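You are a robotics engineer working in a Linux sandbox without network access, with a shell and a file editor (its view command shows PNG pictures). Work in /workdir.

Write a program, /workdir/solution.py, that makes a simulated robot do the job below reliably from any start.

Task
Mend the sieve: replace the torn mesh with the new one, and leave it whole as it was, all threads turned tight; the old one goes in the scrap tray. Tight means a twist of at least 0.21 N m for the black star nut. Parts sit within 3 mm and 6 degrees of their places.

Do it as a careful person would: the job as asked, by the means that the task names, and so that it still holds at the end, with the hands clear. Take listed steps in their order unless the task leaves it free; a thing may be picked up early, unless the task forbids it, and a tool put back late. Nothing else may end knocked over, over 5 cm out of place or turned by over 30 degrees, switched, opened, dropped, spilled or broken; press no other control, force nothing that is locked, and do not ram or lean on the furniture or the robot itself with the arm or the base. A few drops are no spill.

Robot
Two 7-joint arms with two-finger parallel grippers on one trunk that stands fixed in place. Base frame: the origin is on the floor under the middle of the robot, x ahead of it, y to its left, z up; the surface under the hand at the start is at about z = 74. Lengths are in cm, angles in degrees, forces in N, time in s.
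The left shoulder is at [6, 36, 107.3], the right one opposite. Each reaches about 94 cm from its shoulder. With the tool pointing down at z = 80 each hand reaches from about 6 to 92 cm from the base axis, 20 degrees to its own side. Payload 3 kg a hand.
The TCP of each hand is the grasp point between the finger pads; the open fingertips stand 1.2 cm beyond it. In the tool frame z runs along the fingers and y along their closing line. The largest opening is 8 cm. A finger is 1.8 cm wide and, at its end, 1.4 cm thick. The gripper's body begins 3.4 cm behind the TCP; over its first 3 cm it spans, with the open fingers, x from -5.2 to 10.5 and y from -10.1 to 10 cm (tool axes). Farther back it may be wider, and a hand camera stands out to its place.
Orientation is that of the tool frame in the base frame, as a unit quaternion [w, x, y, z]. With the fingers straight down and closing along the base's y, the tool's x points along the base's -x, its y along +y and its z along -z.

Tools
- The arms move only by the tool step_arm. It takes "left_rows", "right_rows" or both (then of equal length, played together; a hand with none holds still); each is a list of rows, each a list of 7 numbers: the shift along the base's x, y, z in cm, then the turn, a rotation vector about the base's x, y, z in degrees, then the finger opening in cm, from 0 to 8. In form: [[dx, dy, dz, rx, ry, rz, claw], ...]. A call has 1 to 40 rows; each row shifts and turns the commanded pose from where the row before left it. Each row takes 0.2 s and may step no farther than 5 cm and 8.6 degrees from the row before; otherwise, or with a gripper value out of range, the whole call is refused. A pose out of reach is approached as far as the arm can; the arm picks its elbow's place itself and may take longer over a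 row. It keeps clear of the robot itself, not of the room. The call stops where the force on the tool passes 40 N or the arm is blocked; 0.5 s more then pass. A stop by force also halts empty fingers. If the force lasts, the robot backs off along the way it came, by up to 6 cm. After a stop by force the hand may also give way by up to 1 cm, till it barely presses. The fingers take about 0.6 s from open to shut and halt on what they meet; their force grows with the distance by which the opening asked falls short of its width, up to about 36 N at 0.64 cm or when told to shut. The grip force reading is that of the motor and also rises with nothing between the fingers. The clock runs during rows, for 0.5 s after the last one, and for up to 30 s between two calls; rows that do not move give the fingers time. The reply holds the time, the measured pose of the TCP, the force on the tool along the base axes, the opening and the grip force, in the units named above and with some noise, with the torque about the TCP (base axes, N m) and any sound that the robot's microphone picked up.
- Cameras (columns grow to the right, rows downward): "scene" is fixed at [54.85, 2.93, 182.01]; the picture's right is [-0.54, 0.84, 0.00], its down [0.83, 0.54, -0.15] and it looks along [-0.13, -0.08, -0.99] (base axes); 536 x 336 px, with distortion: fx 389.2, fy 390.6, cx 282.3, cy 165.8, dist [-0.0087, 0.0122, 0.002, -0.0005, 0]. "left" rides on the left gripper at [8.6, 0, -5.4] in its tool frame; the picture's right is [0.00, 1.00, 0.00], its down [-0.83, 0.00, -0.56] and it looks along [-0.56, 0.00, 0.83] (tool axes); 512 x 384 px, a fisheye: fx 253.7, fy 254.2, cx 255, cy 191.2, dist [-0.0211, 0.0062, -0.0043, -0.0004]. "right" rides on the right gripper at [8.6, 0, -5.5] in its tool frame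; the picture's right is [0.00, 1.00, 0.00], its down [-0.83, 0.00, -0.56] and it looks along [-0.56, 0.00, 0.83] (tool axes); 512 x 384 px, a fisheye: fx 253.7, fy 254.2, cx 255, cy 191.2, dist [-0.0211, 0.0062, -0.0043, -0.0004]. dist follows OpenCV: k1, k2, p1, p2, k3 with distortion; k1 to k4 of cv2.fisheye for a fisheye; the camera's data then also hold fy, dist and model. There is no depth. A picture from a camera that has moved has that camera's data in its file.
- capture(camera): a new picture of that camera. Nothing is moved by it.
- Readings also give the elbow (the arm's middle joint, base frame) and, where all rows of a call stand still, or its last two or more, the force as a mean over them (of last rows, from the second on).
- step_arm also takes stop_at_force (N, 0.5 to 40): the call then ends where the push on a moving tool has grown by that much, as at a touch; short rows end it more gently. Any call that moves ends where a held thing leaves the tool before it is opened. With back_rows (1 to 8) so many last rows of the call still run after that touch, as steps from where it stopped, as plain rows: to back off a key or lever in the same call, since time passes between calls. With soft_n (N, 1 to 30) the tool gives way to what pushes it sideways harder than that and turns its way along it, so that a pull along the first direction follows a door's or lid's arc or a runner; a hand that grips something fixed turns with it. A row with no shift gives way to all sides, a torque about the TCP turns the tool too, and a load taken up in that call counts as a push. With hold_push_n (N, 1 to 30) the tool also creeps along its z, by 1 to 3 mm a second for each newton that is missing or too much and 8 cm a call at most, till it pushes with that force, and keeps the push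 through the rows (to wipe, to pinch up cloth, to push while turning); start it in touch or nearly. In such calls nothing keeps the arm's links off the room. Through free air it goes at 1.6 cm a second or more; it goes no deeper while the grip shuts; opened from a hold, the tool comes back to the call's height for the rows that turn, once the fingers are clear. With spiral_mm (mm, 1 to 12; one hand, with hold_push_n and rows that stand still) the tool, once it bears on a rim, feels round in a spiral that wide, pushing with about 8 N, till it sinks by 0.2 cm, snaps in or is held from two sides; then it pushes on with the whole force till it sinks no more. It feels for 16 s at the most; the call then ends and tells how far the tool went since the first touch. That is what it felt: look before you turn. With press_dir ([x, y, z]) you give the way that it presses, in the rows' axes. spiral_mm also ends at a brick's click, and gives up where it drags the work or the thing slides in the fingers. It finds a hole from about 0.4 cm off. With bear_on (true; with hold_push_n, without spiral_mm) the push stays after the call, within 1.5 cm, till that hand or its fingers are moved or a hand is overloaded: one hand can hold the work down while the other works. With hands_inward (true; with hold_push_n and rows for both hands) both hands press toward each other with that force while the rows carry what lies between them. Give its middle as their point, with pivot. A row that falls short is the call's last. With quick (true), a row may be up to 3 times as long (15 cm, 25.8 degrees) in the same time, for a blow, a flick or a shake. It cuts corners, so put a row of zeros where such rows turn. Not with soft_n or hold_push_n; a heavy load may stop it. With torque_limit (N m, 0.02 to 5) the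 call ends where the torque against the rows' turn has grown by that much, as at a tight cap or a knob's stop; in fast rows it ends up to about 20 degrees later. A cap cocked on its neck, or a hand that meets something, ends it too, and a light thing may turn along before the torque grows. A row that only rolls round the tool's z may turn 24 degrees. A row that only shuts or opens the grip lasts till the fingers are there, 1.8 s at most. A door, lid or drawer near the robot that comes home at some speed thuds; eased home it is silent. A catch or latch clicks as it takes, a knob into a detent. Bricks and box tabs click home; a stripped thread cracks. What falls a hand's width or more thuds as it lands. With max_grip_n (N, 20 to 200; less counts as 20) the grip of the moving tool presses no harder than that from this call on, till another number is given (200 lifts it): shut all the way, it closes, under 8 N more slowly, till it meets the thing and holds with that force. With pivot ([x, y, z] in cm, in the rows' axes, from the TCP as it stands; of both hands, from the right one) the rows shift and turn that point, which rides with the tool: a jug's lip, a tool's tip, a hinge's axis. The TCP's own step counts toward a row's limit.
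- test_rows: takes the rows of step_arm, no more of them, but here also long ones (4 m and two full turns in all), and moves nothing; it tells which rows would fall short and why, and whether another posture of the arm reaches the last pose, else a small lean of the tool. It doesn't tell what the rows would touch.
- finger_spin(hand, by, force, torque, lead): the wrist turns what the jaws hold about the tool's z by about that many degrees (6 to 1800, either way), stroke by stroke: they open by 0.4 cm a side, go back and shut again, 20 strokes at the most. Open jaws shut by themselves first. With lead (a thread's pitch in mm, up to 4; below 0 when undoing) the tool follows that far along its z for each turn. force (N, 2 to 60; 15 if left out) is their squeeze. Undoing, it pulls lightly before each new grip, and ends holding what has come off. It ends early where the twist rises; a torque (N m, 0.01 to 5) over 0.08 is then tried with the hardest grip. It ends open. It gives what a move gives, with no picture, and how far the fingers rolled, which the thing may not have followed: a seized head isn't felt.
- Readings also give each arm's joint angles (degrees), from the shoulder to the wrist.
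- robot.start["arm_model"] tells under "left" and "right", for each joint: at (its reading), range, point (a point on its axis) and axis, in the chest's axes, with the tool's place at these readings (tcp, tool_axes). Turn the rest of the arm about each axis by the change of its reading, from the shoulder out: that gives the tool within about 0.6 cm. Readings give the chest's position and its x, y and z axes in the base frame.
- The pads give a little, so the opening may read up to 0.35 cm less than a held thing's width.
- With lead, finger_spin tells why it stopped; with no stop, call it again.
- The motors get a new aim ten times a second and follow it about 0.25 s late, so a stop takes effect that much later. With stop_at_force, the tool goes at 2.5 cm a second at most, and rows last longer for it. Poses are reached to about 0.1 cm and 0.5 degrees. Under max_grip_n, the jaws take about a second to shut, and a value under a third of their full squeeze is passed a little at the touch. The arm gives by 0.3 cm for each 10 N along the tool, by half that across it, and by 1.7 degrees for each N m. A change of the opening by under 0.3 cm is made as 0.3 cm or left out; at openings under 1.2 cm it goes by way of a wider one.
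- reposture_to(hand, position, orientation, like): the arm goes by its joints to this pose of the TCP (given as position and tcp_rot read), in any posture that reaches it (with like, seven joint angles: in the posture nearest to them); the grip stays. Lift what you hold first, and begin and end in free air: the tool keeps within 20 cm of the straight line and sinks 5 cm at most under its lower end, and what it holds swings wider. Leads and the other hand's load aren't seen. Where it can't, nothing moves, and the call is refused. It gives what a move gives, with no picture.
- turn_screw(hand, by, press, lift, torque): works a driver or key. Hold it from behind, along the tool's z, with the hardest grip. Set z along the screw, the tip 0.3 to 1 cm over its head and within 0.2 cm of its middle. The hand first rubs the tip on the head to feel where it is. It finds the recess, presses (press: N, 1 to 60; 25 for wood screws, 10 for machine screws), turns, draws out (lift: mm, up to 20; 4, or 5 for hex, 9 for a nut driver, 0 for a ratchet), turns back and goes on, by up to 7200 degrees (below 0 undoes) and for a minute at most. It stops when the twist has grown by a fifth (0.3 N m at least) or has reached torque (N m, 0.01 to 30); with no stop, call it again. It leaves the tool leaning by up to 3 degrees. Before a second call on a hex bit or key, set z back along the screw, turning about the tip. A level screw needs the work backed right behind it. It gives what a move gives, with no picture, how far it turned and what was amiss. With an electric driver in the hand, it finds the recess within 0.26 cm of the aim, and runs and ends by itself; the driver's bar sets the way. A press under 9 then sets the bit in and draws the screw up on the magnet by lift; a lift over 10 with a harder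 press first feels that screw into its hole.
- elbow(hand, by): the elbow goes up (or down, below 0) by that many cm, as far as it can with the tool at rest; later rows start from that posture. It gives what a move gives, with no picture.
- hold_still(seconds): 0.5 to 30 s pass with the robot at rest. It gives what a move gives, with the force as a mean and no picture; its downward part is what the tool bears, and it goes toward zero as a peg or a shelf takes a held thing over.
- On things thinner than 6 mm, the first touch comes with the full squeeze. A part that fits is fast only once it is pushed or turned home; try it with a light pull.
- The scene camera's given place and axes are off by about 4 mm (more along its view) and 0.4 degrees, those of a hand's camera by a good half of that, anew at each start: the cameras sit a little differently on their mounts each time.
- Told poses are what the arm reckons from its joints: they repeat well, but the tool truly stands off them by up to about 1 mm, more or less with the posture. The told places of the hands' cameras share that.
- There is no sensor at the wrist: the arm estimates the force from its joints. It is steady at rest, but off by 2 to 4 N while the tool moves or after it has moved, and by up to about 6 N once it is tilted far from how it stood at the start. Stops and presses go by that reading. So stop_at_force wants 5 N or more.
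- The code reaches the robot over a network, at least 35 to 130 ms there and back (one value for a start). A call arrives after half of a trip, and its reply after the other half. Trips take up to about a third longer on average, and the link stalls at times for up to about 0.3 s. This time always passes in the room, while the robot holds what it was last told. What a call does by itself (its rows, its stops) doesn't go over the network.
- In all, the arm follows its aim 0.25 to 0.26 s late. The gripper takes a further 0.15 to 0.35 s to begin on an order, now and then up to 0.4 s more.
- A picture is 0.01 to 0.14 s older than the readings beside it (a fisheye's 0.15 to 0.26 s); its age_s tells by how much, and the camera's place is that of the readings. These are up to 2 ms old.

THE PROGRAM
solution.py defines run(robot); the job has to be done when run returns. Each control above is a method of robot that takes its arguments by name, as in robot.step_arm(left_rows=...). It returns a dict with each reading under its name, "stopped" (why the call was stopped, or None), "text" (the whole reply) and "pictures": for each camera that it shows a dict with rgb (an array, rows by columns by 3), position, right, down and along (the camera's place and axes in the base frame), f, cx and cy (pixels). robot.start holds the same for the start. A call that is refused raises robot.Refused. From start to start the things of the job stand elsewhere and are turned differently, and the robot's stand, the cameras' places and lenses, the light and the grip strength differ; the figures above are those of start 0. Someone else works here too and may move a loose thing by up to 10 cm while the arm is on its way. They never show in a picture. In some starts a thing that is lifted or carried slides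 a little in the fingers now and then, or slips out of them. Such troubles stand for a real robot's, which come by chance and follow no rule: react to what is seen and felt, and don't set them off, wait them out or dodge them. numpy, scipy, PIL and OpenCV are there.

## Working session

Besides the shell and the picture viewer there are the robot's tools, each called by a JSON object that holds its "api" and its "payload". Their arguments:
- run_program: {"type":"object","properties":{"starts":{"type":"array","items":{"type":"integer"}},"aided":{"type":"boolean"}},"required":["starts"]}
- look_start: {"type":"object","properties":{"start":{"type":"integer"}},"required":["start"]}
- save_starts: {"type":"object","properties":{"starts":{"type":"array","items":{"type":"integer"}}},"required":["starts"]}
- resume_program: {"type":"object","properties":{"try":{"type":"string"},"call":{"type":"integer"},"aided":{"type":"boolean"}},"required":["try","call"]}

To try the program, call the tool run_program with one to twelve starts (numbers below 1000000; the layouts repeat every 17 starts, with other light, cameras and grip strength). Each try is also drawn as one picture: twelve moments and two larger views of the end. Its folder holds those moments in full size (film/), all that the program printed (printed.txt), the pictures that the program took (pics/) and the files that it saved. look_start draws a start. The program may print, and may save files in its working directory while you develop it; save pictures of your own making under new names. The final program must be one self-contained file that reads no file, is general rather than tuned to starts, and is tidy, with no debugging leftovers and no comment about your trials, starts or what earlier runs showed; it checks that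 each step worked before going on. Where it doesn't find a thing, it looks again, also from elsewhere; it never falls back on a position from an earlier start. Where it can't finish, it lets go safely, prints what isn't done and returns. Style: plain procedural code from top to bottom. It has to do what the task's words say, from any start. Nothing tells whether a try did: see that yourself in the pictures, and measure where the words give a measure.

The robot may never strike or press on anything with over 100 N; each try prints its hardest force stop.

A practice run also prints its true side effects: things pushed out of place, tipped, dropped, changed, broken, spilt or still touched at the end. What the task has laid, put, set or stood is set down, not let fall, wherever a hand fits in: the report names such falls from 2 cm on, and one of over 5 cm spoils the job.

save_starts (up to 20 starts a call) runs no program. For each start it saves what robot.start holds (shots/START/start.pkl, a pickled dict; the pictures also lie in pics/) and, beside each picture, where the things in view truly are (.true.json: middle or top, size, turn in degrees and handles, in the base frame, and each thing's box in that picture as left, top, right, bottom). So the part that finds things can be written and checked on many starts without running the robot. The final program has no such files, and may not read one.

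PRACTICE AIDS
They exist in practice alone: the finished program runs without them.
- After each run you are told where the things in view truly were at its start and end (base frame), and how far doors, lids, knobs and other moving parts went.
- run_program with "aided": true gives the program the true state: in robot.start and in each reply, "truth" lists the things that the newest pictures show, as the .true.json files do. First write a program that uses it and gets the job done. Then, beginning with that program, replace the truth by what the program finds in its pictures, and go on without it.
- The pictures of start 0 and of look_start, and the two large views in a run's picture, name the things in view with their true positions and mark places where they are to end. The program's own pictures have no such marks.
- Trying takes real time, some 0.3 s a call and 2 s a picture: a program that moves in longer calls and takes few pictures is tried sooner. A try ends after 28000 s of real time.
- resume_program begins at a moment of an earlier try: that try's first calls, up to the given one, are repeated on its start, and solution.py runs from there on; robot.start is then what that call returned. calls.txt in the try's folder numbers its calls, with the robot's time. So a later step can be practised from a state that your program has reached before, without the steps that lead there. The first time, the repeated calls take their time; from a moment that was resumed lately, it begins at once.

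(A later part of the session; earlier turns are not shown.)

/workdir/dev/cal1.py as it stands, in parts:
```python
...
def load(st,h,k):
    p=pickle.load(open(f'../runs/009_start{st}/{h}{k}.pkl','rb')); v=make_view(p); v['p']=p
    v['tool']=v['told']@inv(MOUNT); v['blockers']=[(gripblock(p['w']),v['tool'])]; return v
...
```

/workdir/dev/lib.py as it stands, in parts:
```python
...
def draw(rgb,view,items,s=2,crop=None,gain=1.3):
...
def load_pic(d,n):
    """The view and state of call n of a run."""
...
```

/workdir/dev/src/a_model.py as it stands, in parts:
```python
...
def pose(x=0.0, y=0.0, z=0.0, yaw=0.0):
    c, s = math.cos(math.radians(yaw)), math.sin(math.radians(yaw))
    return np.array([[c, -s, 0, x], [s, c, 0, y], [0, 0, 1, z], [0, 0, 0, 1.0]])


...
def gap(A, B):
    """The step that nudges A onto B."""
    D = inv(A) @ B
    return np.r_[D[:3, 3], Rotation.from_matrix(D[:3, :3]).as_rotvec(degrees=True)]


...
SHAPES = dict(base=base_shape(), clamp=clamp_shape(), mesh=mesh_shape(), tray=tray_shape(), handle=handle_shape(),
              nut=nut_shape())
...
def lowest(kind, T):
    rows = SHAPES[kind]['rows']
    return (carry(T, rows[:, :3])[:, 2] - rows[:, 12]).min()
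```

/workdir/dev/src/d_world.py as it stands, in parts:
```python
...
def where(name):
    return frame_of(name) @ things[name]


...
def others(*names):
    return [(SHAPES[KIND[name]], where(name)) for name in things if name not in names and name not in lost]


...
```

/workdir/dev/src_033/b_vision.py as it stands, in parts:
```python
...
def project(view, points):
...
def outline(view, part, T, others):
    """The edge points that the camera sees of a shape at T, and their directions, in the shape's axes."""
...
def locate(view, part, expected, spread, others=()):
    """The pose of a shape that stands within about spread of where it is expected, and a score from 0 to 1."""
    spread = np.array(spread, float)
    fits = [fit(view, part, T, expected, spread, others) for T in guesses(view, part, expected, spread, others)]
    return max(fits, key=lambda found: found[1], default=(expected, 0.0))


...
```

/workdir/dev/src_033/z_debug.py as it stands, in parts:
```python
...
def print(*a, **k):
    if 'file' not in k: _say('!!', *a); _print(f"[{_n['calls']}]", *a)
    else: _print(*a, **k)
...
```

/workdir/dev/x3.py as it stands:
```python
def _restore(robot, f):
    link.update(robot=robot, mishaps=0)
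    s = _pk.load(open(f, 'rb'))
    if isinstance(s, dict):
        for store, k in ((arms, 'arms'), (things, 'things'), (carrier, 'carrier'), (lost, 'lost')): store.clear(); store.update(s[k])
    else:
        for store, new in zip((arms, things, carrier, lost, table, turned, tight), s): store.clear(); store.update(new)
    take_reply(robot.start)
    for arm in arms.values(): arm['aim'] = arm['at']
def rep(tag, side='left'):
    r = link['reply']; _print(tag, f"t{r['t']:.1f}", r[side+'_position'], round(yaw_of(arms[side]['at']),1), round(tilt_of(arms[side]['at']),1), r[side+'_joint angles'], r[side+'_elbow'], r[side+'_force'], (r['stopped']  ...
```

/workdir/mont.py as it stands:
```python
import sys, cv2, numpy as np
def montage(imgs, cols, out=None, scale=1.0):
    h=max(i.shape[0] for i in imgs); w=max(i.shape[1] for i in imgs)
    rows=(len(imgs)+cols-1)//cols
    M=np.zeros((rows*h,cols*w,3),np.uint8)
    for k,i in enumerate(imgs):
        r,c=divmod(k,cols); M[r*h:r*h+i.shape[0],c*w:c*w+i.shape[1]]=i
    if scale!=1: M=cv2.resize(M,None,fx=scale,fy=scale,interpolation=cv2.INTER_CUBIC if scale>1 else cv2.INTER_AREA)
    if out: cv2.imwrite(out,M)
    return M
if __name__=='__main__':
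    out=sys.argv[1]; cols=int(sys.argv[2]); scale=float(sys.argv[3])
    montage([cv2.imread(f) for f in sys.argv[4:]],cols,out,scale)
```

```bash
cd /workdir && ls; cat dev/ed.py dev/lg.sh dev/res.sh dev/sum.py dev/show.py; ls runs 2>/dev/null | tail -12
```

```text
__pycache__
dev
mk.sh
mont.py
pics
runs
shots
solution.py
start0
view
def sub(f,a,b):
    s=open('/workdir/dev/src/'+f).read(); assert s.count(a)==1,(f,a,s.count(a)); open('/workdir/dev/src/'+f,'w').write(s.replace(a,b))
def swap(f,start,end,new):
    s=open('/workdir/dev/src/'+f).read(); a=s.index(start); b=s.index(end,a+1) if end else len(s); open('/workdir/dev/src/'+f,'w').write(s[:a]+new+s[b:])
#!/bin/sh
# lg.sh run_start from to
awk -F'[[|]' -v a=$2 -v b=$3 '$2>=a && $2<=b' /workdir/runs/$1/log.txt | sed "s/ truetilt 0 *$//; s/stopped in row \([0-9]*\) ([a-z]* hand): the force on the tool changed.*/TOUCH\1/; s/{'stop_at_force': \([0-9]*\)}/saf\1/; s/  */ /g; s/, / /g; s/ frame//" | cut -c1-${4:-170}
#!/bin/sh
# res.sh RUN_start statefile 'first step' 'last step' 'python lines run after the restore'
cd /workdir; cp dev/x3.py dev/xr.py; cat >> dev/xr.py <<F
_att = attempt; _on = []
class _Done(BaseException): pass
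def attempt(step, *a):
    tag = ' '.join((step.__name__, *a))
    if tag == '$3': _on.append(1)
    if _on:
        r = _att(step, *a)
        if tag == '$4': raise _Done
        return r
def begin(robot):
    _restore(robot, '/workdir/runs/$1/$2')
    $5
_run2 = run
def run(robot):
    try: _run2(robot)
    except _Done: _print('done up to $4')
F
./mk.sh dev/xr.py
import re,sys,glob,collections,numpy as np
for d in sorted(glob.glob(f'/workdir/runs/{sys.argv[1]}*')):
    sc=collections.defaultdict(list); step=''; out=[]
    for l in open(d+'/log.txt'):
        l=l.replace('np.float64','').rstrip()
        if 'STEP' in l: step=l.split('STEP ')[1]
        m=re.match(r'\[(\d+)\|\d+s\]\s+(see|load) (.*?) \[(.*?)\] \(.*?\)(?: err \[(.*?)\] y(\S+))?',l)
        if m:
            s=max(float(x.strip('() ')) for x in m[4].split(',')); e=np.array(m[5].split(),float) if m[5] else np.zeros(3)
            sc[(m[2]+' '+m[3].replace('first ','').replace('second ',''))].append((s,np.hypot(*e[:2]) if 'look_round' not in step else 0,int(m[1])))
        if '!!' in l or 'END' in l or 'Error' in l or ('stopped' in l and 'as was asked' not in l) or 'sound' in l or 'heard' in l: out.append('   '+step[:22]+' '+re.sub(r'aim \(.*?\) ','',l)[:170])
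    print(d.split('/')[-1],'; '.join(f"{k} {min(v)[0]:.2f}@{min(v)[2]}"+(f" e{max(x[1] for x in v):.2f}@{max(v,key=lambda x:x[1])[2]}" if max(x[1] for x in v)>0.2 else '') for k,v in sc.items()))
    if len(sys.argv)<3: print('\n'.join(out[:14]))
exec(open('/workdir/dev/lib.py').read())
ims=[]
for a in sys.argv[1:]:
    d,n=a.split(':'); v=load_pic('/workdir/runs/'+d,int(n))
    ims.append(draw(v['rgb'],v,[(SHAPES[KIND[k]],where(k)) for k in things if k not in lost],1.5)); cv2.putText(ims[-1],a,(5,20),0,.6,(0,255,255),2)
montage(ims,2,'/workdir/view/a.png')
035_start4
035_start5
035_start6
035_start7
036_start0
036_start1
036_start10
036_start11
036_start2
036_start3
036_start8
036_start9
```

```bash
cd /workdir && grep -n '!!\|STEP\|DROP' runs/036_start9/log.txt | cut -c1-150 | tail -40; sh dev/lg.sh 036_start9 395 450 190
```

```text
5:[0|0s] STEP look_round
17:[11|22s] STEP unscrew first nut
108:[86|167s] STEP take_off first nut
117:[94|177s] STEP unscrew second nut
187:[152|293s] STEP take_off second nut
199:[163|308s] STEP take_off first handle
211:[172|321s] DROP first handle 4.4 (59.73 21.15 80.41 y108.1 t0.2)
216:[176|326s] !! Trying again: the first handle slipped out of the fingers
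226:[184|339s] STEP take_off second handle
237:[192|351s] DROP second handle 4.1 (65.74 1.97 80.47 y-72.3 t0.4)
242:[196|356s] !! Trying again: the second handle slipped out of the fingers
282:[232|424s] STEP take_off clamp frame
314:[259|462s] STEP scrap torn mesh
336:[278|484s] STEP put_on new mesh
379:[317|533s] STEP put_on clamp frame
406:[341|561s] STEP put_on first handle
431:[362|591s] STEP put_on second handle
451:[381|618s] !! Trying again: the second handle needed another grip
475:[403|655s] !! Trying again: the second handle needed another grip
512:[429|731s] !! Trying again: the second handle is not where it was
527:[439|758s] !! Trying again: the second handle is not where it was
542:[449|785s] !! Trying again: the second handle is not where it was
557:[459|810s] !! Trying again: the second handle is not where it was
575:[472|840s] !! Trying again: the second handle is not where it was
590:[482|864s] !! Trying again: the second handle is not where it was
605:[492|889s] !! Trying again: the second handle is not where it was
620:[502|914s] !! Trying again: the second handle is not where it was
638:[515|944s] !! Trying again: the second handle is not where it was
653:[525|970s] !! Trying again: the second handle is not where it was
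668:[535|996s] !! Trying again: the second handle is not where it was
686:[548|1023s] !! Trying again: the second handle is not where it was
688:[549|1025s] !! Stopped, as a step failed again and again. Not done: put the second handle on; put the first nut on; tighten the first nut; put the
[395|642s] step r n1 [73.3 -27.16 76.04] aim (73.31 -27.15 75.95 y178.1 t37.3) F[-1.3 1.2 -0.9] w4.96 j3 4.1 
[396|644s] step r n8 [73.29 -27.17 86.67] aim (73.31 -27.15 86.56 y178.1 t37.3) F[-0.6 2.6 -0.9] w4.96 j3 -4.8 
[397|648s] step r n20 [72.9 -27.57 86.7] aim (72.99 -27.54 86.57 y88.9 t37.0) F[0.5 1.4 -0.8] w4.96 j3 35.9 
[398|649s] step r n2 [72.91 -27.63 83.02] aim (72.99 -27.54 82.92 y88.9 t37.0) F[2.0 2.1 0.0] w4.96 j3 34.8 
[399|649s] load second handle [0.8 0.85] (-1.70 0.11 -1.67 y-179.5 t126.8) err [-0.03 0.08 0.03] y74.5 truetilt 90
[400|651s] step r n2 [73.0 -27.59 79.05] aim (73.09 -27.54 78.96 y88.9 t36.8) F[-0.8 0.9 0.0] w4.96 j3 33.7 
[401|652s] step r n3 [73.04 -27.64 78.06] aim (73.09 -27.54 77.81 y88.9 t36.8) F[-1.2 1.4 4.0] w4.96 j3 33.2 saf7 
[402|654s] step r n1 [73.04 -27.65 78.07] aim (73.09 -27.54 77.96 y88.9 t36.8) F[-0.8 2.4 -0.9] w5.64 j3 33.3 
[403|655s] step r n3 [72.96 -27.6 84.88] aim (73.09 -27.55 84.97 y88.9 t36.8) F[1.2 0.8 -0.4] w5.64 j3 35.6 
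[403|655s] !! Trying again: the second handle needed another grip
[404|656s] step r n2 [72.95 -27.52 88.0] aim (72.96 -27.60 88.00 y89.1 t36.7) F[-0.3 1.7 -0.8] w5.64 j3 36.6 
[405|658s] step r n5 [72.95 -29.94 93.02] aim (72.89 -30.00 93.00 y88.8 t0.0) F[-1.0 1.1 -0.9] w5.64 j3 18.0 
[406|659s] step r n1 [72.97 -29.91 92.98] aim (72.89 -30.00 93.00 y88.8 t0.0) F[-1.1 1.2 0.1] w5.64 j3 18.0 
[407|659s] search right second handle [0.43 0.41 0.36 0.64 0.33 0.32 0.34 0.43 0.56 0.34] 0.64 (73.20 -25.84 77.57 y-89.1 t18.8)
[407|659s] search right second handle [0.45 0.58 0.46 0.45 0.47 0.4 0.4 0.37 0.33 0.42 0.41 0.42 0.48 0.52 0.4 0.49 0.44 0.52 0.41 0.39 0.48 0.41 0.34 0.53] 0.58 (73.08 -23.97 76.29 y-90.7 t
[407|659s] toppled right second handle [0.89 0.68 0.58 0.54 0.49 0.48] 0.89 (72.70 -24.46 76.01 y87.1 t101.3)
[408|672s] step r n7 [70.71 -25.84 88.03] aim (70.62 -25.84 88.00 y33.5 t0.0) F[3.5 1.7 0.9] w5.64 j3 8.5 
[409|672s] step r n1 [70.72 -25.84 88.07] aim (70.62 -25.84 88.00 y33.5 t0.0) F[3.0 1.9 0.8] w5.64 j3 8.5 
[410|672s] see second handle [0.37] (72.70 -24.46 76.01 y87.1 t101.3) err [-0.24 0.56 0.1 ] y-1.9 truetilt 90 FAILED
[411|676s] step r n13 [72.16 -25.67 97.06] aim (72.06 -25.67 97.00 y-69.3 t0.0) F[0.7 1.4 1.2] w5.64 j3 -8.6 
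[412|677s] step r n1 [72.16 -25.7 97.04] aim (72.06 -25.67 97.00 y-69.3 t0.0) F[0.7 1.6 1.2] w5.64 j3 -8.6 
[413|677s] search right second handle [0.29 0.29 0.32 0.2 0.24 0.27 0.21 0.3 0.14 0.23] 0.32 (74.11 -27.82 78.10 y179.5 t7.2)
[413|677s] search right second handle [0.3 0.36 0.46 0.46 0.47 0.43 0.3 0.3 0.28 0.24 0.27 0.29 0.33 0.36 0.26 0.3 0.25 0.34 0.2 0.26 0.32 0.31 0.17 0.25] 0.46 (72.14 -25.90 79.08 y5.3 t39.0
[413|677s] toppled right second handle [0.64 0.64 0.63 0.61 0.6 0.5] 0.64 (73.49 -25.91 76.21 y97.0 t74.3)
[414|695s] step r n8 [71.06 -25.55 88.08] aim (71.02 -25.49 88.00 y-9.7 t0.0) F[1.5 0.1 1.0] w5.64 j3 1.5 
[415|696s] step r n1 [71.05 -25.54 88.1] aim (71.02 -25.49 88.00 y-9.7 t0.0) F[1.4 0.2 1.0] w5.64 j3 1.5 
[416|696s] see second handle [0.44] (73.49 -25.91 76.21 y97.0 t74.3) err [ 0.1 -0.12 0.91] y8.0 truetilt 90 FAILED
[417|697s] step r n2 [71.06 -25.52 93.06] aim (71.02 -25.49 93.00 y-9.7 t0.0) F[1.9 0.3 0.1] w5.64 j3 1.6 
[418|701s] repo r n0 [31.03 -31.97 120.01] aim (71.02 -25.49 93.00 y-9.7 t0.0) F[1.6 0.6 0.1] w5.64 j3 0.4 
[419|702s] step r n1 [31.01 -31.97 120.01] aim (31.00 -32.00 120.00 y0.0 t0.0) F[1.0 0.7 -0.2] w5.64 j3 0.8 
[420|702s] search None second handle [0.4 0.41 0.38 0.4 0.41 0.37 0.38 0.33 0.33 0.31] 0.41 (72.81 -26.98 82.06 y-91.3 t4.0)
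[420|702s] search None second handle [0.37 0.37 0.38 0.36 0.4 0.44 0.42 0.41 0.4 0.43 0.42 0.44 0.37 0.36 0.32 0.36 0.28 0.37 0.29 0.38 0.31 0.29 0.29 0.31] 0.43 (72.08 -26.37 76.45 y-92.6 t
[420|702s] toppled None second handle [0.9 0.88 0.7 0.63 0.62 0.48] 0.9 (72.16 -26.58 75.91 y86.0 t80.1)
[421|721s] repo r n0 [70.91 -28.67 93.06] aim (31.00 -32.00 120.00 y0.0 t0.0) F[-0.4 0.1 1.4] w5.64 j3 0.3 
[422|722s] step r n1 [70.85 -28.8 92.89] aim (70.88 -28.72 93.00 y59.0 t0.0) F[-0.6 1.1 1.5] w5.64 j3 0.3 
[423|723s] step r n2 [70.88 -28.79 88.03] aim (70.88 -28.72 88.00 y59.0 t0.0) F[0.6 0.9 1.2] w5.64 j3 0.4 
[424|723s] search right second handle [0.24 0.36 0.34 0.21 0.19 0.37 0.27 0.21 0.29 0.19] 0.37 (76.64 -24.38 74.74 y175.2 t6.1)
[424|723s] see second handle [0.57] (72.97 -26.75 76.39 y87.8 t78.1) err [-0.01 -1.08 1.04] y-1.2 truetilt 90 
[424|723s] see scrap tray [0.74] (53.65 -20.61 73.98 y81.3 t0.0) err [-0.15 -0.01 0.03] y0.3
[425|727s] step r n6 [73.13 -27.6 88.04] aim (73.13 -27.57 88.00 y90.0 t18.4) F[0.8 0.4 1.5] w6.04 j3 15.8 
[426|728s] step r n1 [73.15 -27.67 85.99] aim (73.13 -27.57 85.99 y90.0 t18.4) F[1.1 0.7 1.1] w6.04 j3 15.7 
[427|728s] search right second handle [0.43 0.42 0.52 0.5 0.41 0.39 0.39 0.33 0.41 0.41] 0.52 (74.58 -22.98 76.06 y176.5 t13.8)
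[427|728s] see second handle [0.56] (72.93 -26.98 76.27 y89.7 t79.8) err [-0.08 -1.37 0.89] y0.7 truetilt 90 
[428|731s] step r n2 [73.14 -28.78 81.07] aim (73.14 -28.70 81.10 y91.0 t19.9) F[1.2 1.6 0.9] w6.04 j3 16.5 
[429|731s] search right second handle [0.49 0.43 0.54 0.65 0.57 0.61 0.63 0.47 0.71 0.65] 0.71 (72.10 -25.19 78.61 y0.9 t5.8)
[429|731s] see second handle [0.55] (72.93 -26.98 76.27 y89.7 t79.8) err [-0.08 -1.37 0.89] y0.7 truetilt 90 FAILED
[429|731s] !! Trying again: the second handle is not where it was
[430|735s] step r n3 [73.1 -28.76 87.97] aim (73.22 -28.81 88.00 y91.1 t20.0) F[0.5 0.1 0.7] w6.04 j3 17.4 
[431|736s] step r n3 [72.99 -29.44 93.11] aim (73.04 -29.47 93.00 y92.7 t0.0) F[1.9 1.5 -1.9] w6.04 j3 8.7 
[432|737s] step r n1 [72.99 -29.43 92.97] aim (73.04 -29.47 93.00 y92.7 t0.0) F[1.8 1.6 -1.5] w6.04 j3 8.7 
[433|737s] search right second handle [0.3 0.32 0.34 0.35 0.33 0.3 0.47 0.37 0.32 0.57] 0.57 (73.05 -24.89 76.13 y-91.5 t17.6)
[433|737s] search right second handle [0.51 0.45 0.47 0.42 0.4 0.38 0.38 0.44 0.48 0.35 0.49 0.46 0.41 0.29 0.5 0.47 0.4 0.34 0.46 0.34 0.37 0.41 0.36 0.48] 0.51 (73.05 -24.92 77.30 y-91.1 t
[433|737s] toppled right second handle [0.89 0.89 0.65 0.6 0.58 0.58] 0.89 (73.46 -24.48 75.90 y91.9 t100.1)
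[434|750s] step r n7 [71.37 -25.85 88.03] aim (71.45 -25.98 88.00 y36.8 t0.0) F[2.1 0.1 1.3] w6.04 j3 -2.1 
[435|751s] step r n1 [71.31 -25.95 88.0] aim (71.45 -25.98 88.00 y36.8 t0.0) F[2.6 0.2 0.5] w6.04 j3 -2.1 
[436|751s] search right second handle [0.18 0.18 0.4 0.19 0.34 0.13 0.24 0.14 0.34 0.21] 0.4 (77.31 -24.40 74.68 y-179.9 t2.6)
[436|751s] see second handle [0.5] (73.94 -24.63 75.36 y96.9 t96.5) err [ 0.61 0.51 -0.42] y7.9 truetilt 90 
[436|751s] see scrap tray [0.7] (53.70 -20.65 74.00 y81.7 t0.0) err [-0.1 -0.05 0.05] y0.7
[437|756s] step r n12 [73.52 -26.2 88.08] aim (73.60 -26.23 88.00 y90.9 t37.2) F[0.0 2.4 0.5] w6.04 j3 36.5 
[438|758s] step r n1 [73.51 -26.19 84.59] aim (73.60 -26.23 84.55 y90.9 t37.2) F[0.9 0.5 1.2] w6.04 j3 35.8 
[439|758s] see second handle [0.41] (73.94 -24.63 75.36 y96.9 t96.5) err [ 0.61 0.51 -0.42] y7.9 truetilt 90 FAILED
[439|758s] !! Trying again: the second handle is not where it was
[440|759s] step r n2 [73.45 -26.2 87.99] aim (73.57 -26.23 88.00 y91.0 t37.4) F[0.2 0.5 -0.6] w6.04 j3 36.7 
[441|761s] step r n5 [74.0 -27.07 93.07] aim (74.03 -27.13 93.00 y92.3 t0.0) F[-0.5 2.4 1.1] w6.04 j3 14.4 
[442|762s] step r n1 [74.01 -27.09 93.06] aim (74.03 -27.13 93.00 y92.3 t0.0) F[-0.6 2.1 1.0] w6.04 j3 14.4 
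[443|762s] search right second handle [0.31 0.33 0.43 0.54 0.22 0.35 0.39 0.37 0.26 0.29] 0.54 (73.18 -26.14 77.62 y-93.2 t6.6)
[443|762s] search right second handle [0.44 0.45 0.42 0.42 0.67 0.31 0.41 0.35 0.43 0.4 0.33 0.39 0.3 0.54 0.41 0.48 0.48 0.35 0.28 0.49 0.44 0.37 0.42 0.49] 0.67 (73.40 -24.29 74.17 y-93.2 
[443|762s] toppled right second handle [0.92 0.84 0.81 0.68 0.62 0.6] 0.92 (73.26 -24.94 75.77 y90.3 t94.2)
[444|778s] step r n7 [71.19 -26.3 88.13] aim (71.19 -26.34 88.00 y34.2 t0.0) F[0.1 -0.3 -0.6] w6.04 j3 4.5 
[445|779s] step r n1 [71.2 -26.29 88.09] aim (71.19 -26.34 88.00 y34.2 t0.0) F[-0.1 -0.6 -1.2] w6.04 j3 4.5 
[446|779s] search right second handle [0.35 0.25 0.28 0.13 0.2 0.35 0.33 0.33 0.29 0.18] 0.35 (77.41 -24.46 74.70 y179.0 t1.9)
[446|779s] see second handle [0.59] (73.47 -25.03 75.42 y91.4 t91.3) err [ 0.26 0.24 -0.22] y2.4 truetilt 90 
[446|779s] see scrap tray [0.67] (53.70 -20.64 74.00 y81.6 t0.0) err [-0.1 -0.04 0.05] y0.6
[447|784s] step r n11 [73.2 -26.48 88.04] aim (73.32 -26.43 88.00 y89.4 t31.4) F[2.0 0.3 -0.9] w6.04 j3 35.8 
[448|785s] step r n1 [73.25 -26.41 84.85] aim (73.32 -26.43 84.76 y89.4 t31.4) F[1.9 1.0 2.5] w6.04 j3 34.8 
[449|785s] see second handle [0.46] (73.47 -25.03 75.42 y91.4 t91.3) err [ 0.26 0.24 -0.22] y2.4 truetilt 90 FAILED
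[449|785s] !! Trying again: the second handle is not where it was
[450|786s] step r n2 [73.32 -26.39 87.98] aim (73.31 -26.46 88.00 y89.1 t31.4) F[0.6 1.6 0.2] w6.04 j3 35.8 
```

```bash
cd /workdir && grep -n '!!\|STEP\|DROP' runs/036_start1/log.txt | cut -c1-150 | tail -40; sh dev/lg.sh 036_start1 222 262 190; cat dev/lib.py
```

```text
4:[0|0s] STEP look_round
18:[13|25s] STEP unscrew first nut
97:[78|146s] STEP take_off first nut
106:[86|154s] STEP unscrew second nut
200:[164|288s] STEP take_off second nut
209:[172|296s] STEP take_off first handle
221:[181|308s] DROP first handle 4.2 (61.74 21.62 80.42 y69.9 t0.2)
226:[185|312s] !! Trying again: the first handle slipped out of the fingers
252:[208|343s] STEP take_off second handle
272:[223|372s] DROP second handle 4.5 (54.77 2.65 80.46 y-109.9 t0.2)
277:[227|377s] !! Trying again: the second handle slipped out of the fingers
314:[257|442s] !! Trying again: the second handle is not where it was
354:[287|520s] !! Trying again: the second handle is not where it was
390:[313|593s] !! Trying again: the second handle is not where it was
426:[339|663s] !! Trying again: the second handle is not where it was
462:[365|737s] !! Trying again: the second handle is not where it was
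491:[387|780s] !! Trying again: the second handle cannot be made out in the fingers
497:[392|786s] !! Trying again: the right hand fell short
499:[393|788s] !! Stopped, as there is no room for the second handle. Not done: take the second handle off; take the clamp frame off; put the torn mes
500:[393|788s] !! While leaving: there is no room for the second handle
[222|371s] step l n1 [54.68 2.24 81.88] aim (54.68 2.15 81.94 y-109.3 t6.5) F[0.4 -1.1 1.1] w4.94 j3 -0.9 
[223|372s] step l n1 [54.69 2.35 82.23] aim (54.77 2.30 82.28 y-109.8 t0.3) F[2.0 0.0 0.7] w4.94 j3 3.6 
[223|372s] DROP second handle 4.5 (54.77 2.65 80.46 y-109.9 t0.2)
[224|373s] step l n4 [54.71 2.39 86.77] aim (54.77 2.30 86.78 y-109.8 t0.3) F[0.6 -1.3 -1.8] w4.94 j3 4.4 
[225|374s] step l n1 [54.41 2.22 86.78] aim (54.37 2.08 86.78 y-109.8 t0.3) F[1.1 -0.7 -2.3] w4.94 j3 2.6 
[226|376s] step l n3 [54.38 2.17 86.79] aim (54.37 2.12 86.78 y-109.8 t0.3) F[0.6 -0.8 -2.3] w6.54 j3 2.7 
[227|377s] step l n1 [54.38 2.17 86.79] aim (54.37 2.12 86.78 y-109.8 t0.3) F[0.6 -0.7 -2.3] w0.0 j3 2.7 
[227|377s] !! Trying again: the second handle slipped out of the fingers
[228|378s] step l n1 [54.38 2.17 86.79] aim (54.38 2.17 86.79 y-109.7 t0.2) F[0.6 -0.6 -2.2] w0.8 j3 2.7 
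[229|379s] step l n1 [54.36 2.19 87.99] aim (54.38 2.17 88.00 y-109.7 t0.2) F[1.1 -0.8 -2.4] w0.8 j3 2.8 
[230|380s] step l n2 [55.26 4.85 93.06] aim (55.29 4.83 93.00 y-109.4 t0.0) F[1.1 -1.5 -2.2] w0.8 j3 2.7 
[231|381s] step l n1 [55.26 4.83 93.04] aim (55.29 4.83 93.00 y-109.4 t0.0) F[1.0 -1.7 -2.5] w0.8 j3 2.7 
[232|381s] search left second handle [0.32 0.35 0.28 0.47 0.54 0.37 0.34 0.38 0.38 0.33] 0.54 (56.41 -5.19 77.81 y96.9 t5.4)
[232|381s] search left second handle [0.37 0.38 0.49 0.49 0.41 0.43 0.39 0.39 0.34 0.29 0.52 0.28 0.54 0.5 0.44 0.45 0.4 0.34 0.28 0.34 0.44 0.41 0.24 0.39] 0.52 (55.99 -6.41 76.64 y88.4 t12
[232|381s] toppled left second handle [0.52 0.49 0.47 0.46 0.45 0.41] 0.49 (57.21 -10.18 76.70 y-77.9 t146.1)
[233|394s] step l n7 [55.0 -3.03 88.04] aim (55.02 -3.11 88.00 y-56.4 t0.0) F[0.2 -1.5 -1.1] w0.8 j3 -2.7 
[234|395s] step l n1 [54.93 -3.11 88.03] aim (55.02 -3.11 88.00 y-56.4 t0.0) F[0.5 -0.7 -1.2] w0.8 j3 -2.6 
[235|395s] see second handle [0.4] (56.41 -5.19 77.81 y96.9 t5.4) err [-0.39 2.8 2.42] y-3.1 truetilt 128 FAILED
[236|397s] step l n8 [51.96 2.21 96.97] aim (51.96 2.28 97.00 y4.5 t0.0) F[0.8 -2.3 1.6] w0.8 j3 -11.8 
[237|398s] step l n1 [51.95 2.22 96.96] aim (51.96 2.28 97.00 y4.5 t0.0) F[1.3 -2.3 1.3] w0.8 j3 -11.8 
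[238|398s] search left second handle [0.42 0.27 0.44 0.51 0.4 0.39 0.3 0.39 0.33 0.37] 0.51 (75.97 37.51 77.96 y-102.8 t6.6)
[238|398s] search left second handle [0.48 0.48 0.39 0.42 0.49 0.48 0.42 0.48 0.4 0.48 0.46 0.4 0.39 0.41 0.44 0.38 0.38 0.35 0.31 0.32 0.34 0.31 0.33 0.36] 0.44 (58.10 -4.71 75.61 y115.3 t3
[238|398s] toppled left second handle [0.6 0.51 0.44 0.43 0.43 0.42] 0.6 (58.29 -6.44 75.79 y-96.0 t99.9)
[239|416s] step l n8 [56.95 -4.28 87.98] aim (56.97 -4.31 88.00 y-58.3 t0.0) F[0.6 0.1 1.9] w0.8 j3 -2.7 
[240|417s] step l n1 [56.96 -4.27 88.02] aim (56.97 -4.31 88.00 y-58.3 t0.0) F[0.6 -0.5 0.8] w0.8 j3 -2.8 
[241|417s] see second handle [0.7] (57.94 -6.79 75.27 y-86.1 t100.5) err [ 0.41 1.19 -0.36] y173.9 truetilt 128 
[241|417s] see base [0.85] (58.25 12.18 74.00 y70.1 t0.0) err [-0.05 -0.02 -0. ] y0.1
[241|417s] see scrap tray [0.85] (54.03 -16.81 73.99 y80.4 t0.0) err [ 0.03 -0.21 0.04] y0.4
[242|418s] step l n2 [56.95 -4.25 93.02] aim (56.97 -4.31 93.00 y-58.3 t0.0) F[0.1 -1.4 -1.8] w0.8 j3 -2.6 
[243|422s] repo l n0 [31.05 32.03 119.98] aim (56.97 -4.31 93.00 y-58.3 t0.0) F[1.4 -1.5 -0.7] w0.8 j3 0.3 
[244|422s] step l n1 [30.97 31.9 119.98] aim (31.00 32.00 120.00 y0.0 t0.0) F[1.3 -0.6 -1.4] w0.8 j3 0.4 
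[245|426s] repo r n0 [56.0 13.37 96.0] aim (31.03 -31.98 120.02 y-0.2 t0.5) F[0.4 -1.9 -0.1] w8.0 j3 2.2 
[246|426s] step r n1 [56.02 13.32 96.03] aim (56.03 13.33 96.00 y-27.3 t0.0) F[0.4 -1.9 0.0] w8.0 j3 2.2 
[247|427s] step r n1 [56.01 13.33 96.03] aim (56.03 13.33 96.00 y-27.3 t0.0) F[0.4 -1.6 0.1] w8.0 j3 2.2 
[248|427s] see base [0.7] (57.89 12.24 73.88 y69.8 t0.2) err [-0.39 0.04 -0.12] y-0.2
[249|431s] step r n14 [57.88 9.63 96.01] aim (57.80 9.74 96.00 y87.9 t0.0) F[0.5 -1.3 -0.8] w8.0 j3 18.6 
[250|432s] step r n1 [57.89 9.65 96.03] aim (57.80 9.74 96.00 y87.9 t0.0) F[0.4 -1.5 -0.3] w8.0 j3 18.6 
[251|432s] see base [0.82] (58.46 11.81 73.83 y69.7 t0.0) err [ 0.16 -0.39 -0.17] y-0.3
[252|436s] step r n14 [60.82 12.77 95.98] aim (60.77 12.76 96.00 y-157.7 t0.0) F[-0.1 -3.1 -0.9] w8.0 j3 36.0 
[253|436s] step r n1 [60.82 12.77 95.98] aim (60.77 12.76 96.00 y-157.7 t0.0) F[0.0 -3.5 -0.9] w8.0 j3 36.0 
[254|436s] see base [0.78] (58.58 12.48 73.85 y69.9 t0.4) err [ 0.27 0.31 -0.15] y-0.1
[255|441s] step r n15 [56.31 -5.42 88.07] aim (56.27 -5.36 88.00 y106.8 t25.3) F[-0.4 -1.5 0.7] w6.0 j3 7.7 
[256|442s] step r n1 [56.25 -5.41 87.14] aim (56.27 -5.36 87.15 y106.8 t25.3) F[-1.0 -0.9 0.7] w6.0 j3 7.4 
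[257|442s] see second handle [0.27] (57.94 -6.79 75.27 y-86.1 t100.5) err [ 0.41 1.19 -0.36] y173.9 truetilt 128 FAILED
[257|442s] !! Trying again: the second handle is not where it was
[258|443s] step r n1 [56.26 -5.42 88.02] aim (56.27 -5.47 88.00 y106.8 t25.3) F[0.4 -1.9 0.9] w6.0 j3 7.7 
[259|444s] step r n2 [56.33 -5.4 92.95] aim (56.27 -5.47 93.00 y106.8 t25.3) F[-0.9 -1.3 0.6] w6.0 j3 9.5 
[260|446s] repo r n0 [30.96 -32.04 120.02] aim (56.27 -5.47 93.00 y106.8 t25.3) F[-0.2 -2.1 -1.1] w6.0 j3 -0.1 
[261|447s] step r n1 [31.04 -31.96 120.0] aim (31.00 -32.00 120.00 y0.0 t0.0) F[-0.3 -1.7 0.7] w6.0 j3 0.0 
[262|450s] repo l n0 [55.81 -5.58 93.02] aim (30.95 31.88 120.00 y0.3 t0.4) F[-0.5 -1.3 0.5] w0.8 j3 1.9 
import pickle, json, sys, time, glob, os
sys.path.insert(0,'/workdir')
from mont import montage
exec(''.join(open(f).read() for f in sorted(glob.glob('/workdir/dev/src/[a-y]_*.py'))))
np.set_printoptions(precision=2,suppress=True,linewidth=170)
def draw(rgb,view,items,s=2,crop=None,gain=1.3):
    im=cv2.resize((255*(np.asarray(rgb)[:,:,::-1]/255)**(1/gain)).astype(np.uint8),None,fx=s,fy=s,interpolation=cv2.INTER_CUBIC)
    for k,(sh,T) in enumerate(items):
        P,t=outline(view,sh,T,items[:k]+items[k+1:])
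        if not len(P): continue
        uv,n,w,off=profiles(view,T,P,t,1)
        for p,ww in zip(uv,w.max(1)):
            cv2.circle(im,(int((p[0]+.5)*s*8-4),int((p[1]+.5)*s*8-4)),7,(255,255,0) if ww>0.15 else (255,0,255),-1,cv2.LINE_AA,3)
    if crop: im=im[int(crop[1]*s):int(crop[3]*s),int(crop[0]*s):int(crop[2]*s)]
    return im
def load_state(f):
    for store,new in zip((arms,things,carrier,lost,table,turned,tight),pickle.load(open(f,'rb'))): store.clear(); store.update(new)
    for a in arms.values(): a.setdefault('missed',[]); a.setdefault('stuck',False)
def pic_files(d): return sorted(f for f in glob.glob(d+'/pics/*.png') if not os.path.basename(f).startswith('000'))
def load_pic(d,n):
    """The view and state of call n of a run."""
    ss=sorted(glob.glob(d+'/s[0-9]*.pkl')); k=ss.index(f'{d}/s{n:04d}.pkl'); s=pickle.load(open(ss[k],'rb'))
    f=[x for x in glob.glob(f'{d}/pics/*_{s["camera"]}.png') if int(os.path.basename(x).split('_')[0])==PICNO(d,n)][0]
    p=json.load(open(f[:-4]+'.json')); p['rgb']=cv2.imread(f)[:,:,::-1].copy()
    for store,new in ((arms,s['arms']),(things,s['things']),(carrier,s['carrier']),(lost,s['lost'])): store.clear(); store.update(new)
    for a in arms.values(): a.setdefault('missed',[]); a.setdefault('stuck',False)
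    v=make_view(p,arms[s['camera']]['cast'] if s['camera'] in SIDE else None); v['T']=s['T']; v['rgb']=p['rgb']; v['truth']=s['truth']
    if s['camera'] in SIDE: v.update(side=s['camera'],blockers=[(gripper_shape(s['width']),arms[s['camera']]['at'])])
    return v
def PICNO(d,n):
    ss=sorted(glob.glob(d+'/s[0-9]*.pkl')); return int(os.path.basename(pic_files(d)[ss.index(f'{d}/s{n:04d}.pkl')]).split('_')[0])
def map_image(k=3):
    im=np.repeat((table['votes']>0).reshape(GRID_ROWS,-1,1),3,2).astype(np.uint8)*110+40; im=cv2.resize(im,None,fx=k,fy=k,interpolation=0)
    for n in things:
        for p in carry(where(n),SHAPES[KIND[n]]['rows'][:,:3]): cv2.circle(im,(int((p[1]+42.5)*k),int((p[0]-24.5)*k)),0,dict(nut=(0,0,0),handle=(0,255,0),tray=(0,0,255),mesh=(255,255,255)).get(KIND[n],(0,200,255)),-1)
    return im
```

```bash
cd /workdir && cat > dev/t18.py <<'E'
exec(open('/workdir/dev/lib.py').read())
d='/workdir/runs/036_start9'
v=load_pic(d,399); T0=where('second handle')
# expected set-down pose
T0=pose(0.09,0.0,-4.96)@T0
print(T0, lowest('handle',T0))
ims=[]
for n in (407,410,416,429,446,449):
    v=load_pic(d,n)
    part=SHAPES['handle']; oth=others('second handle')
    T,s=locate(v,part,T0,[0.15,0.15,0.15,1.5,1.5,1.5],oth)
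    print(n,s,gap(T0,T),len(outline(v,part,T,oth)[0]))
    uv=project(v,T[:3,3]); x,y=int(np.clip(uv[0]-110,0,290)),int(np.clip(uv[1]-100,0,180))
    ims.append(draw(v['rgb'],v,[(part,T)],2.5,(x,y,x+220,y+200)))
montage(ims,3,'/workdir/view/a.png')
E
python dev/t18.py
```

```text
[[ -0.01   1.     0.01  73.11]
 [ -0.    -0.01   1.   -28.02]
 [  1.     0.01   0.    75.68]
 [  0.     0.     0.     1.  ]] 74.0714330927867
407 0.8069883271415008 [-0.05 -0.03  0.03 -0.09 -0.51 -0.01] 170
410 0.6682496966748902 [-0.09  0.01  0.    0.14 -0.18  0.11] 201
416 0.7902489463079266 [-0.11  0.01 -0.03 -0.64 -0.16  0.19] 132
429 0.874279306039318 [-0.04 -0.07  0.01 -0.28  0.24  0.21] 151
446 0.7295569101522156 [-0.09  0.    0.02  0.   -0.35  0.13] 201
449 0.9041001402047751 [-0.06 -0.1  -0.02 -0.21  0.06  0.18] 151
```

View /workdir/view/a.png

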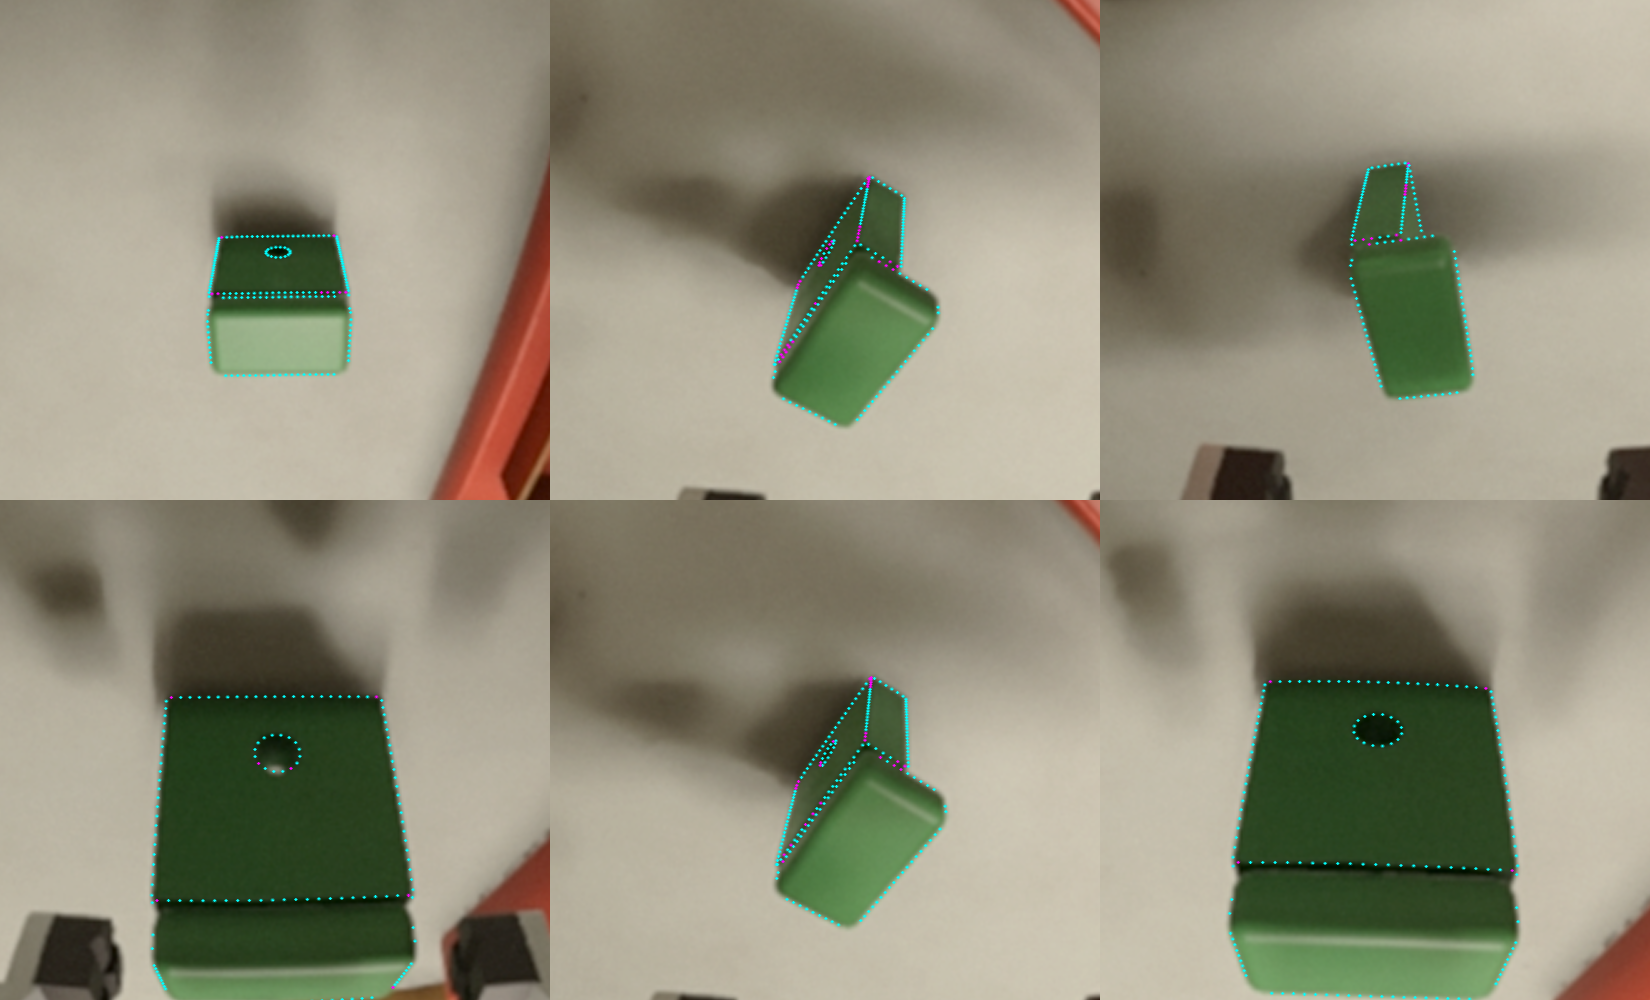

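```bash
cd /workdir && for d in runs/03[3-6]_start*; do grep -n 'toppled' $d/log.txt | grep -v None | awk -F'[[|]' -v d=$d '{printf "%s:%s ", d, $2}'; done | sed 's/runs\///g' | fold -w 200; echo; python - <<'E'
import pickle
s=pickle.load(open('/workdir/runs/036_start1/s0235.pkl','rb'))
print([t for t in s['truth'] if 'handle' in t['name']])
E
nproc
```

```text
033_start1005:206 033_start1008:326 033_start1010:296 035_start0:195 035_start0:232 035_start1:190 035_start1:206 035_start1:232 035_start1:248 035_start1:285 035_start1:326 035_start2:193 035_start2:
202 035_start2:208 035_start2:245 035_start3:183 035_start3:236 035_start4:204 035_start4:241 035_start5:190 035_start5:196 035_start5:207 035_start5:210 035_start5:216 035_start5:219 035_start6:195 0
35_start6:232 035_start7:179 035_start7:216 036_start0:195 036_start0:217 036_start0:237 036_start0:243 036_start0:259 036_start0:271 036_start0:294 036_start0:414 036_start0:438 036_start1:190 036_st
art1:212 036_start1:232 036_start1:238 036_start1:265 036_start1:271 036_start1:291 036_start1:297 036_start1:317 036_start1:323 036_start1:343 036_start1:349 036_start1:369 036_start10:203 036_start1
0:240 036_start11:192 036_start11:214 036_start11:222 036_start11:242 036_start11:264 036_start11:396 036_start11:440 036_start11:488 036_start2:193 036_start2:238 036_start2:260 036_start2:405 036_st
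art3:183 036_start3:195 036_start3:248 036_start8:185 036_start8:250 036_start8:256 036_start8:294 036_start8:431 036_start9:181 036_start9:201 036_start9:236 036_start9:385 036_start9:407 036_start9:
413 036_start9:433 036_start9:443 036_start9:453 036_start9:463 036_start9:476 036_start9:486 036_start9:496 036_start9:506 036_start9:519 036_start9:529 036_start9:539 
[{'name': 'green sieve handle', 'centre': [81.0, 42.0, 74.9], 'size': [6.4, 5.0, 2.8], 'yaw': -102.0, 'tilt': 164, 'foot_top_z': [72.7, 77.1]}, {'name': 'green sieve handle', 'centre': [56.7, -6.5, 76.9], 'size': [6.4, 5.0, 2.8], 'yaw': 100.0, 'tilt': 128, 'foot_top_z': [73.5, 80.3]}]
2
```

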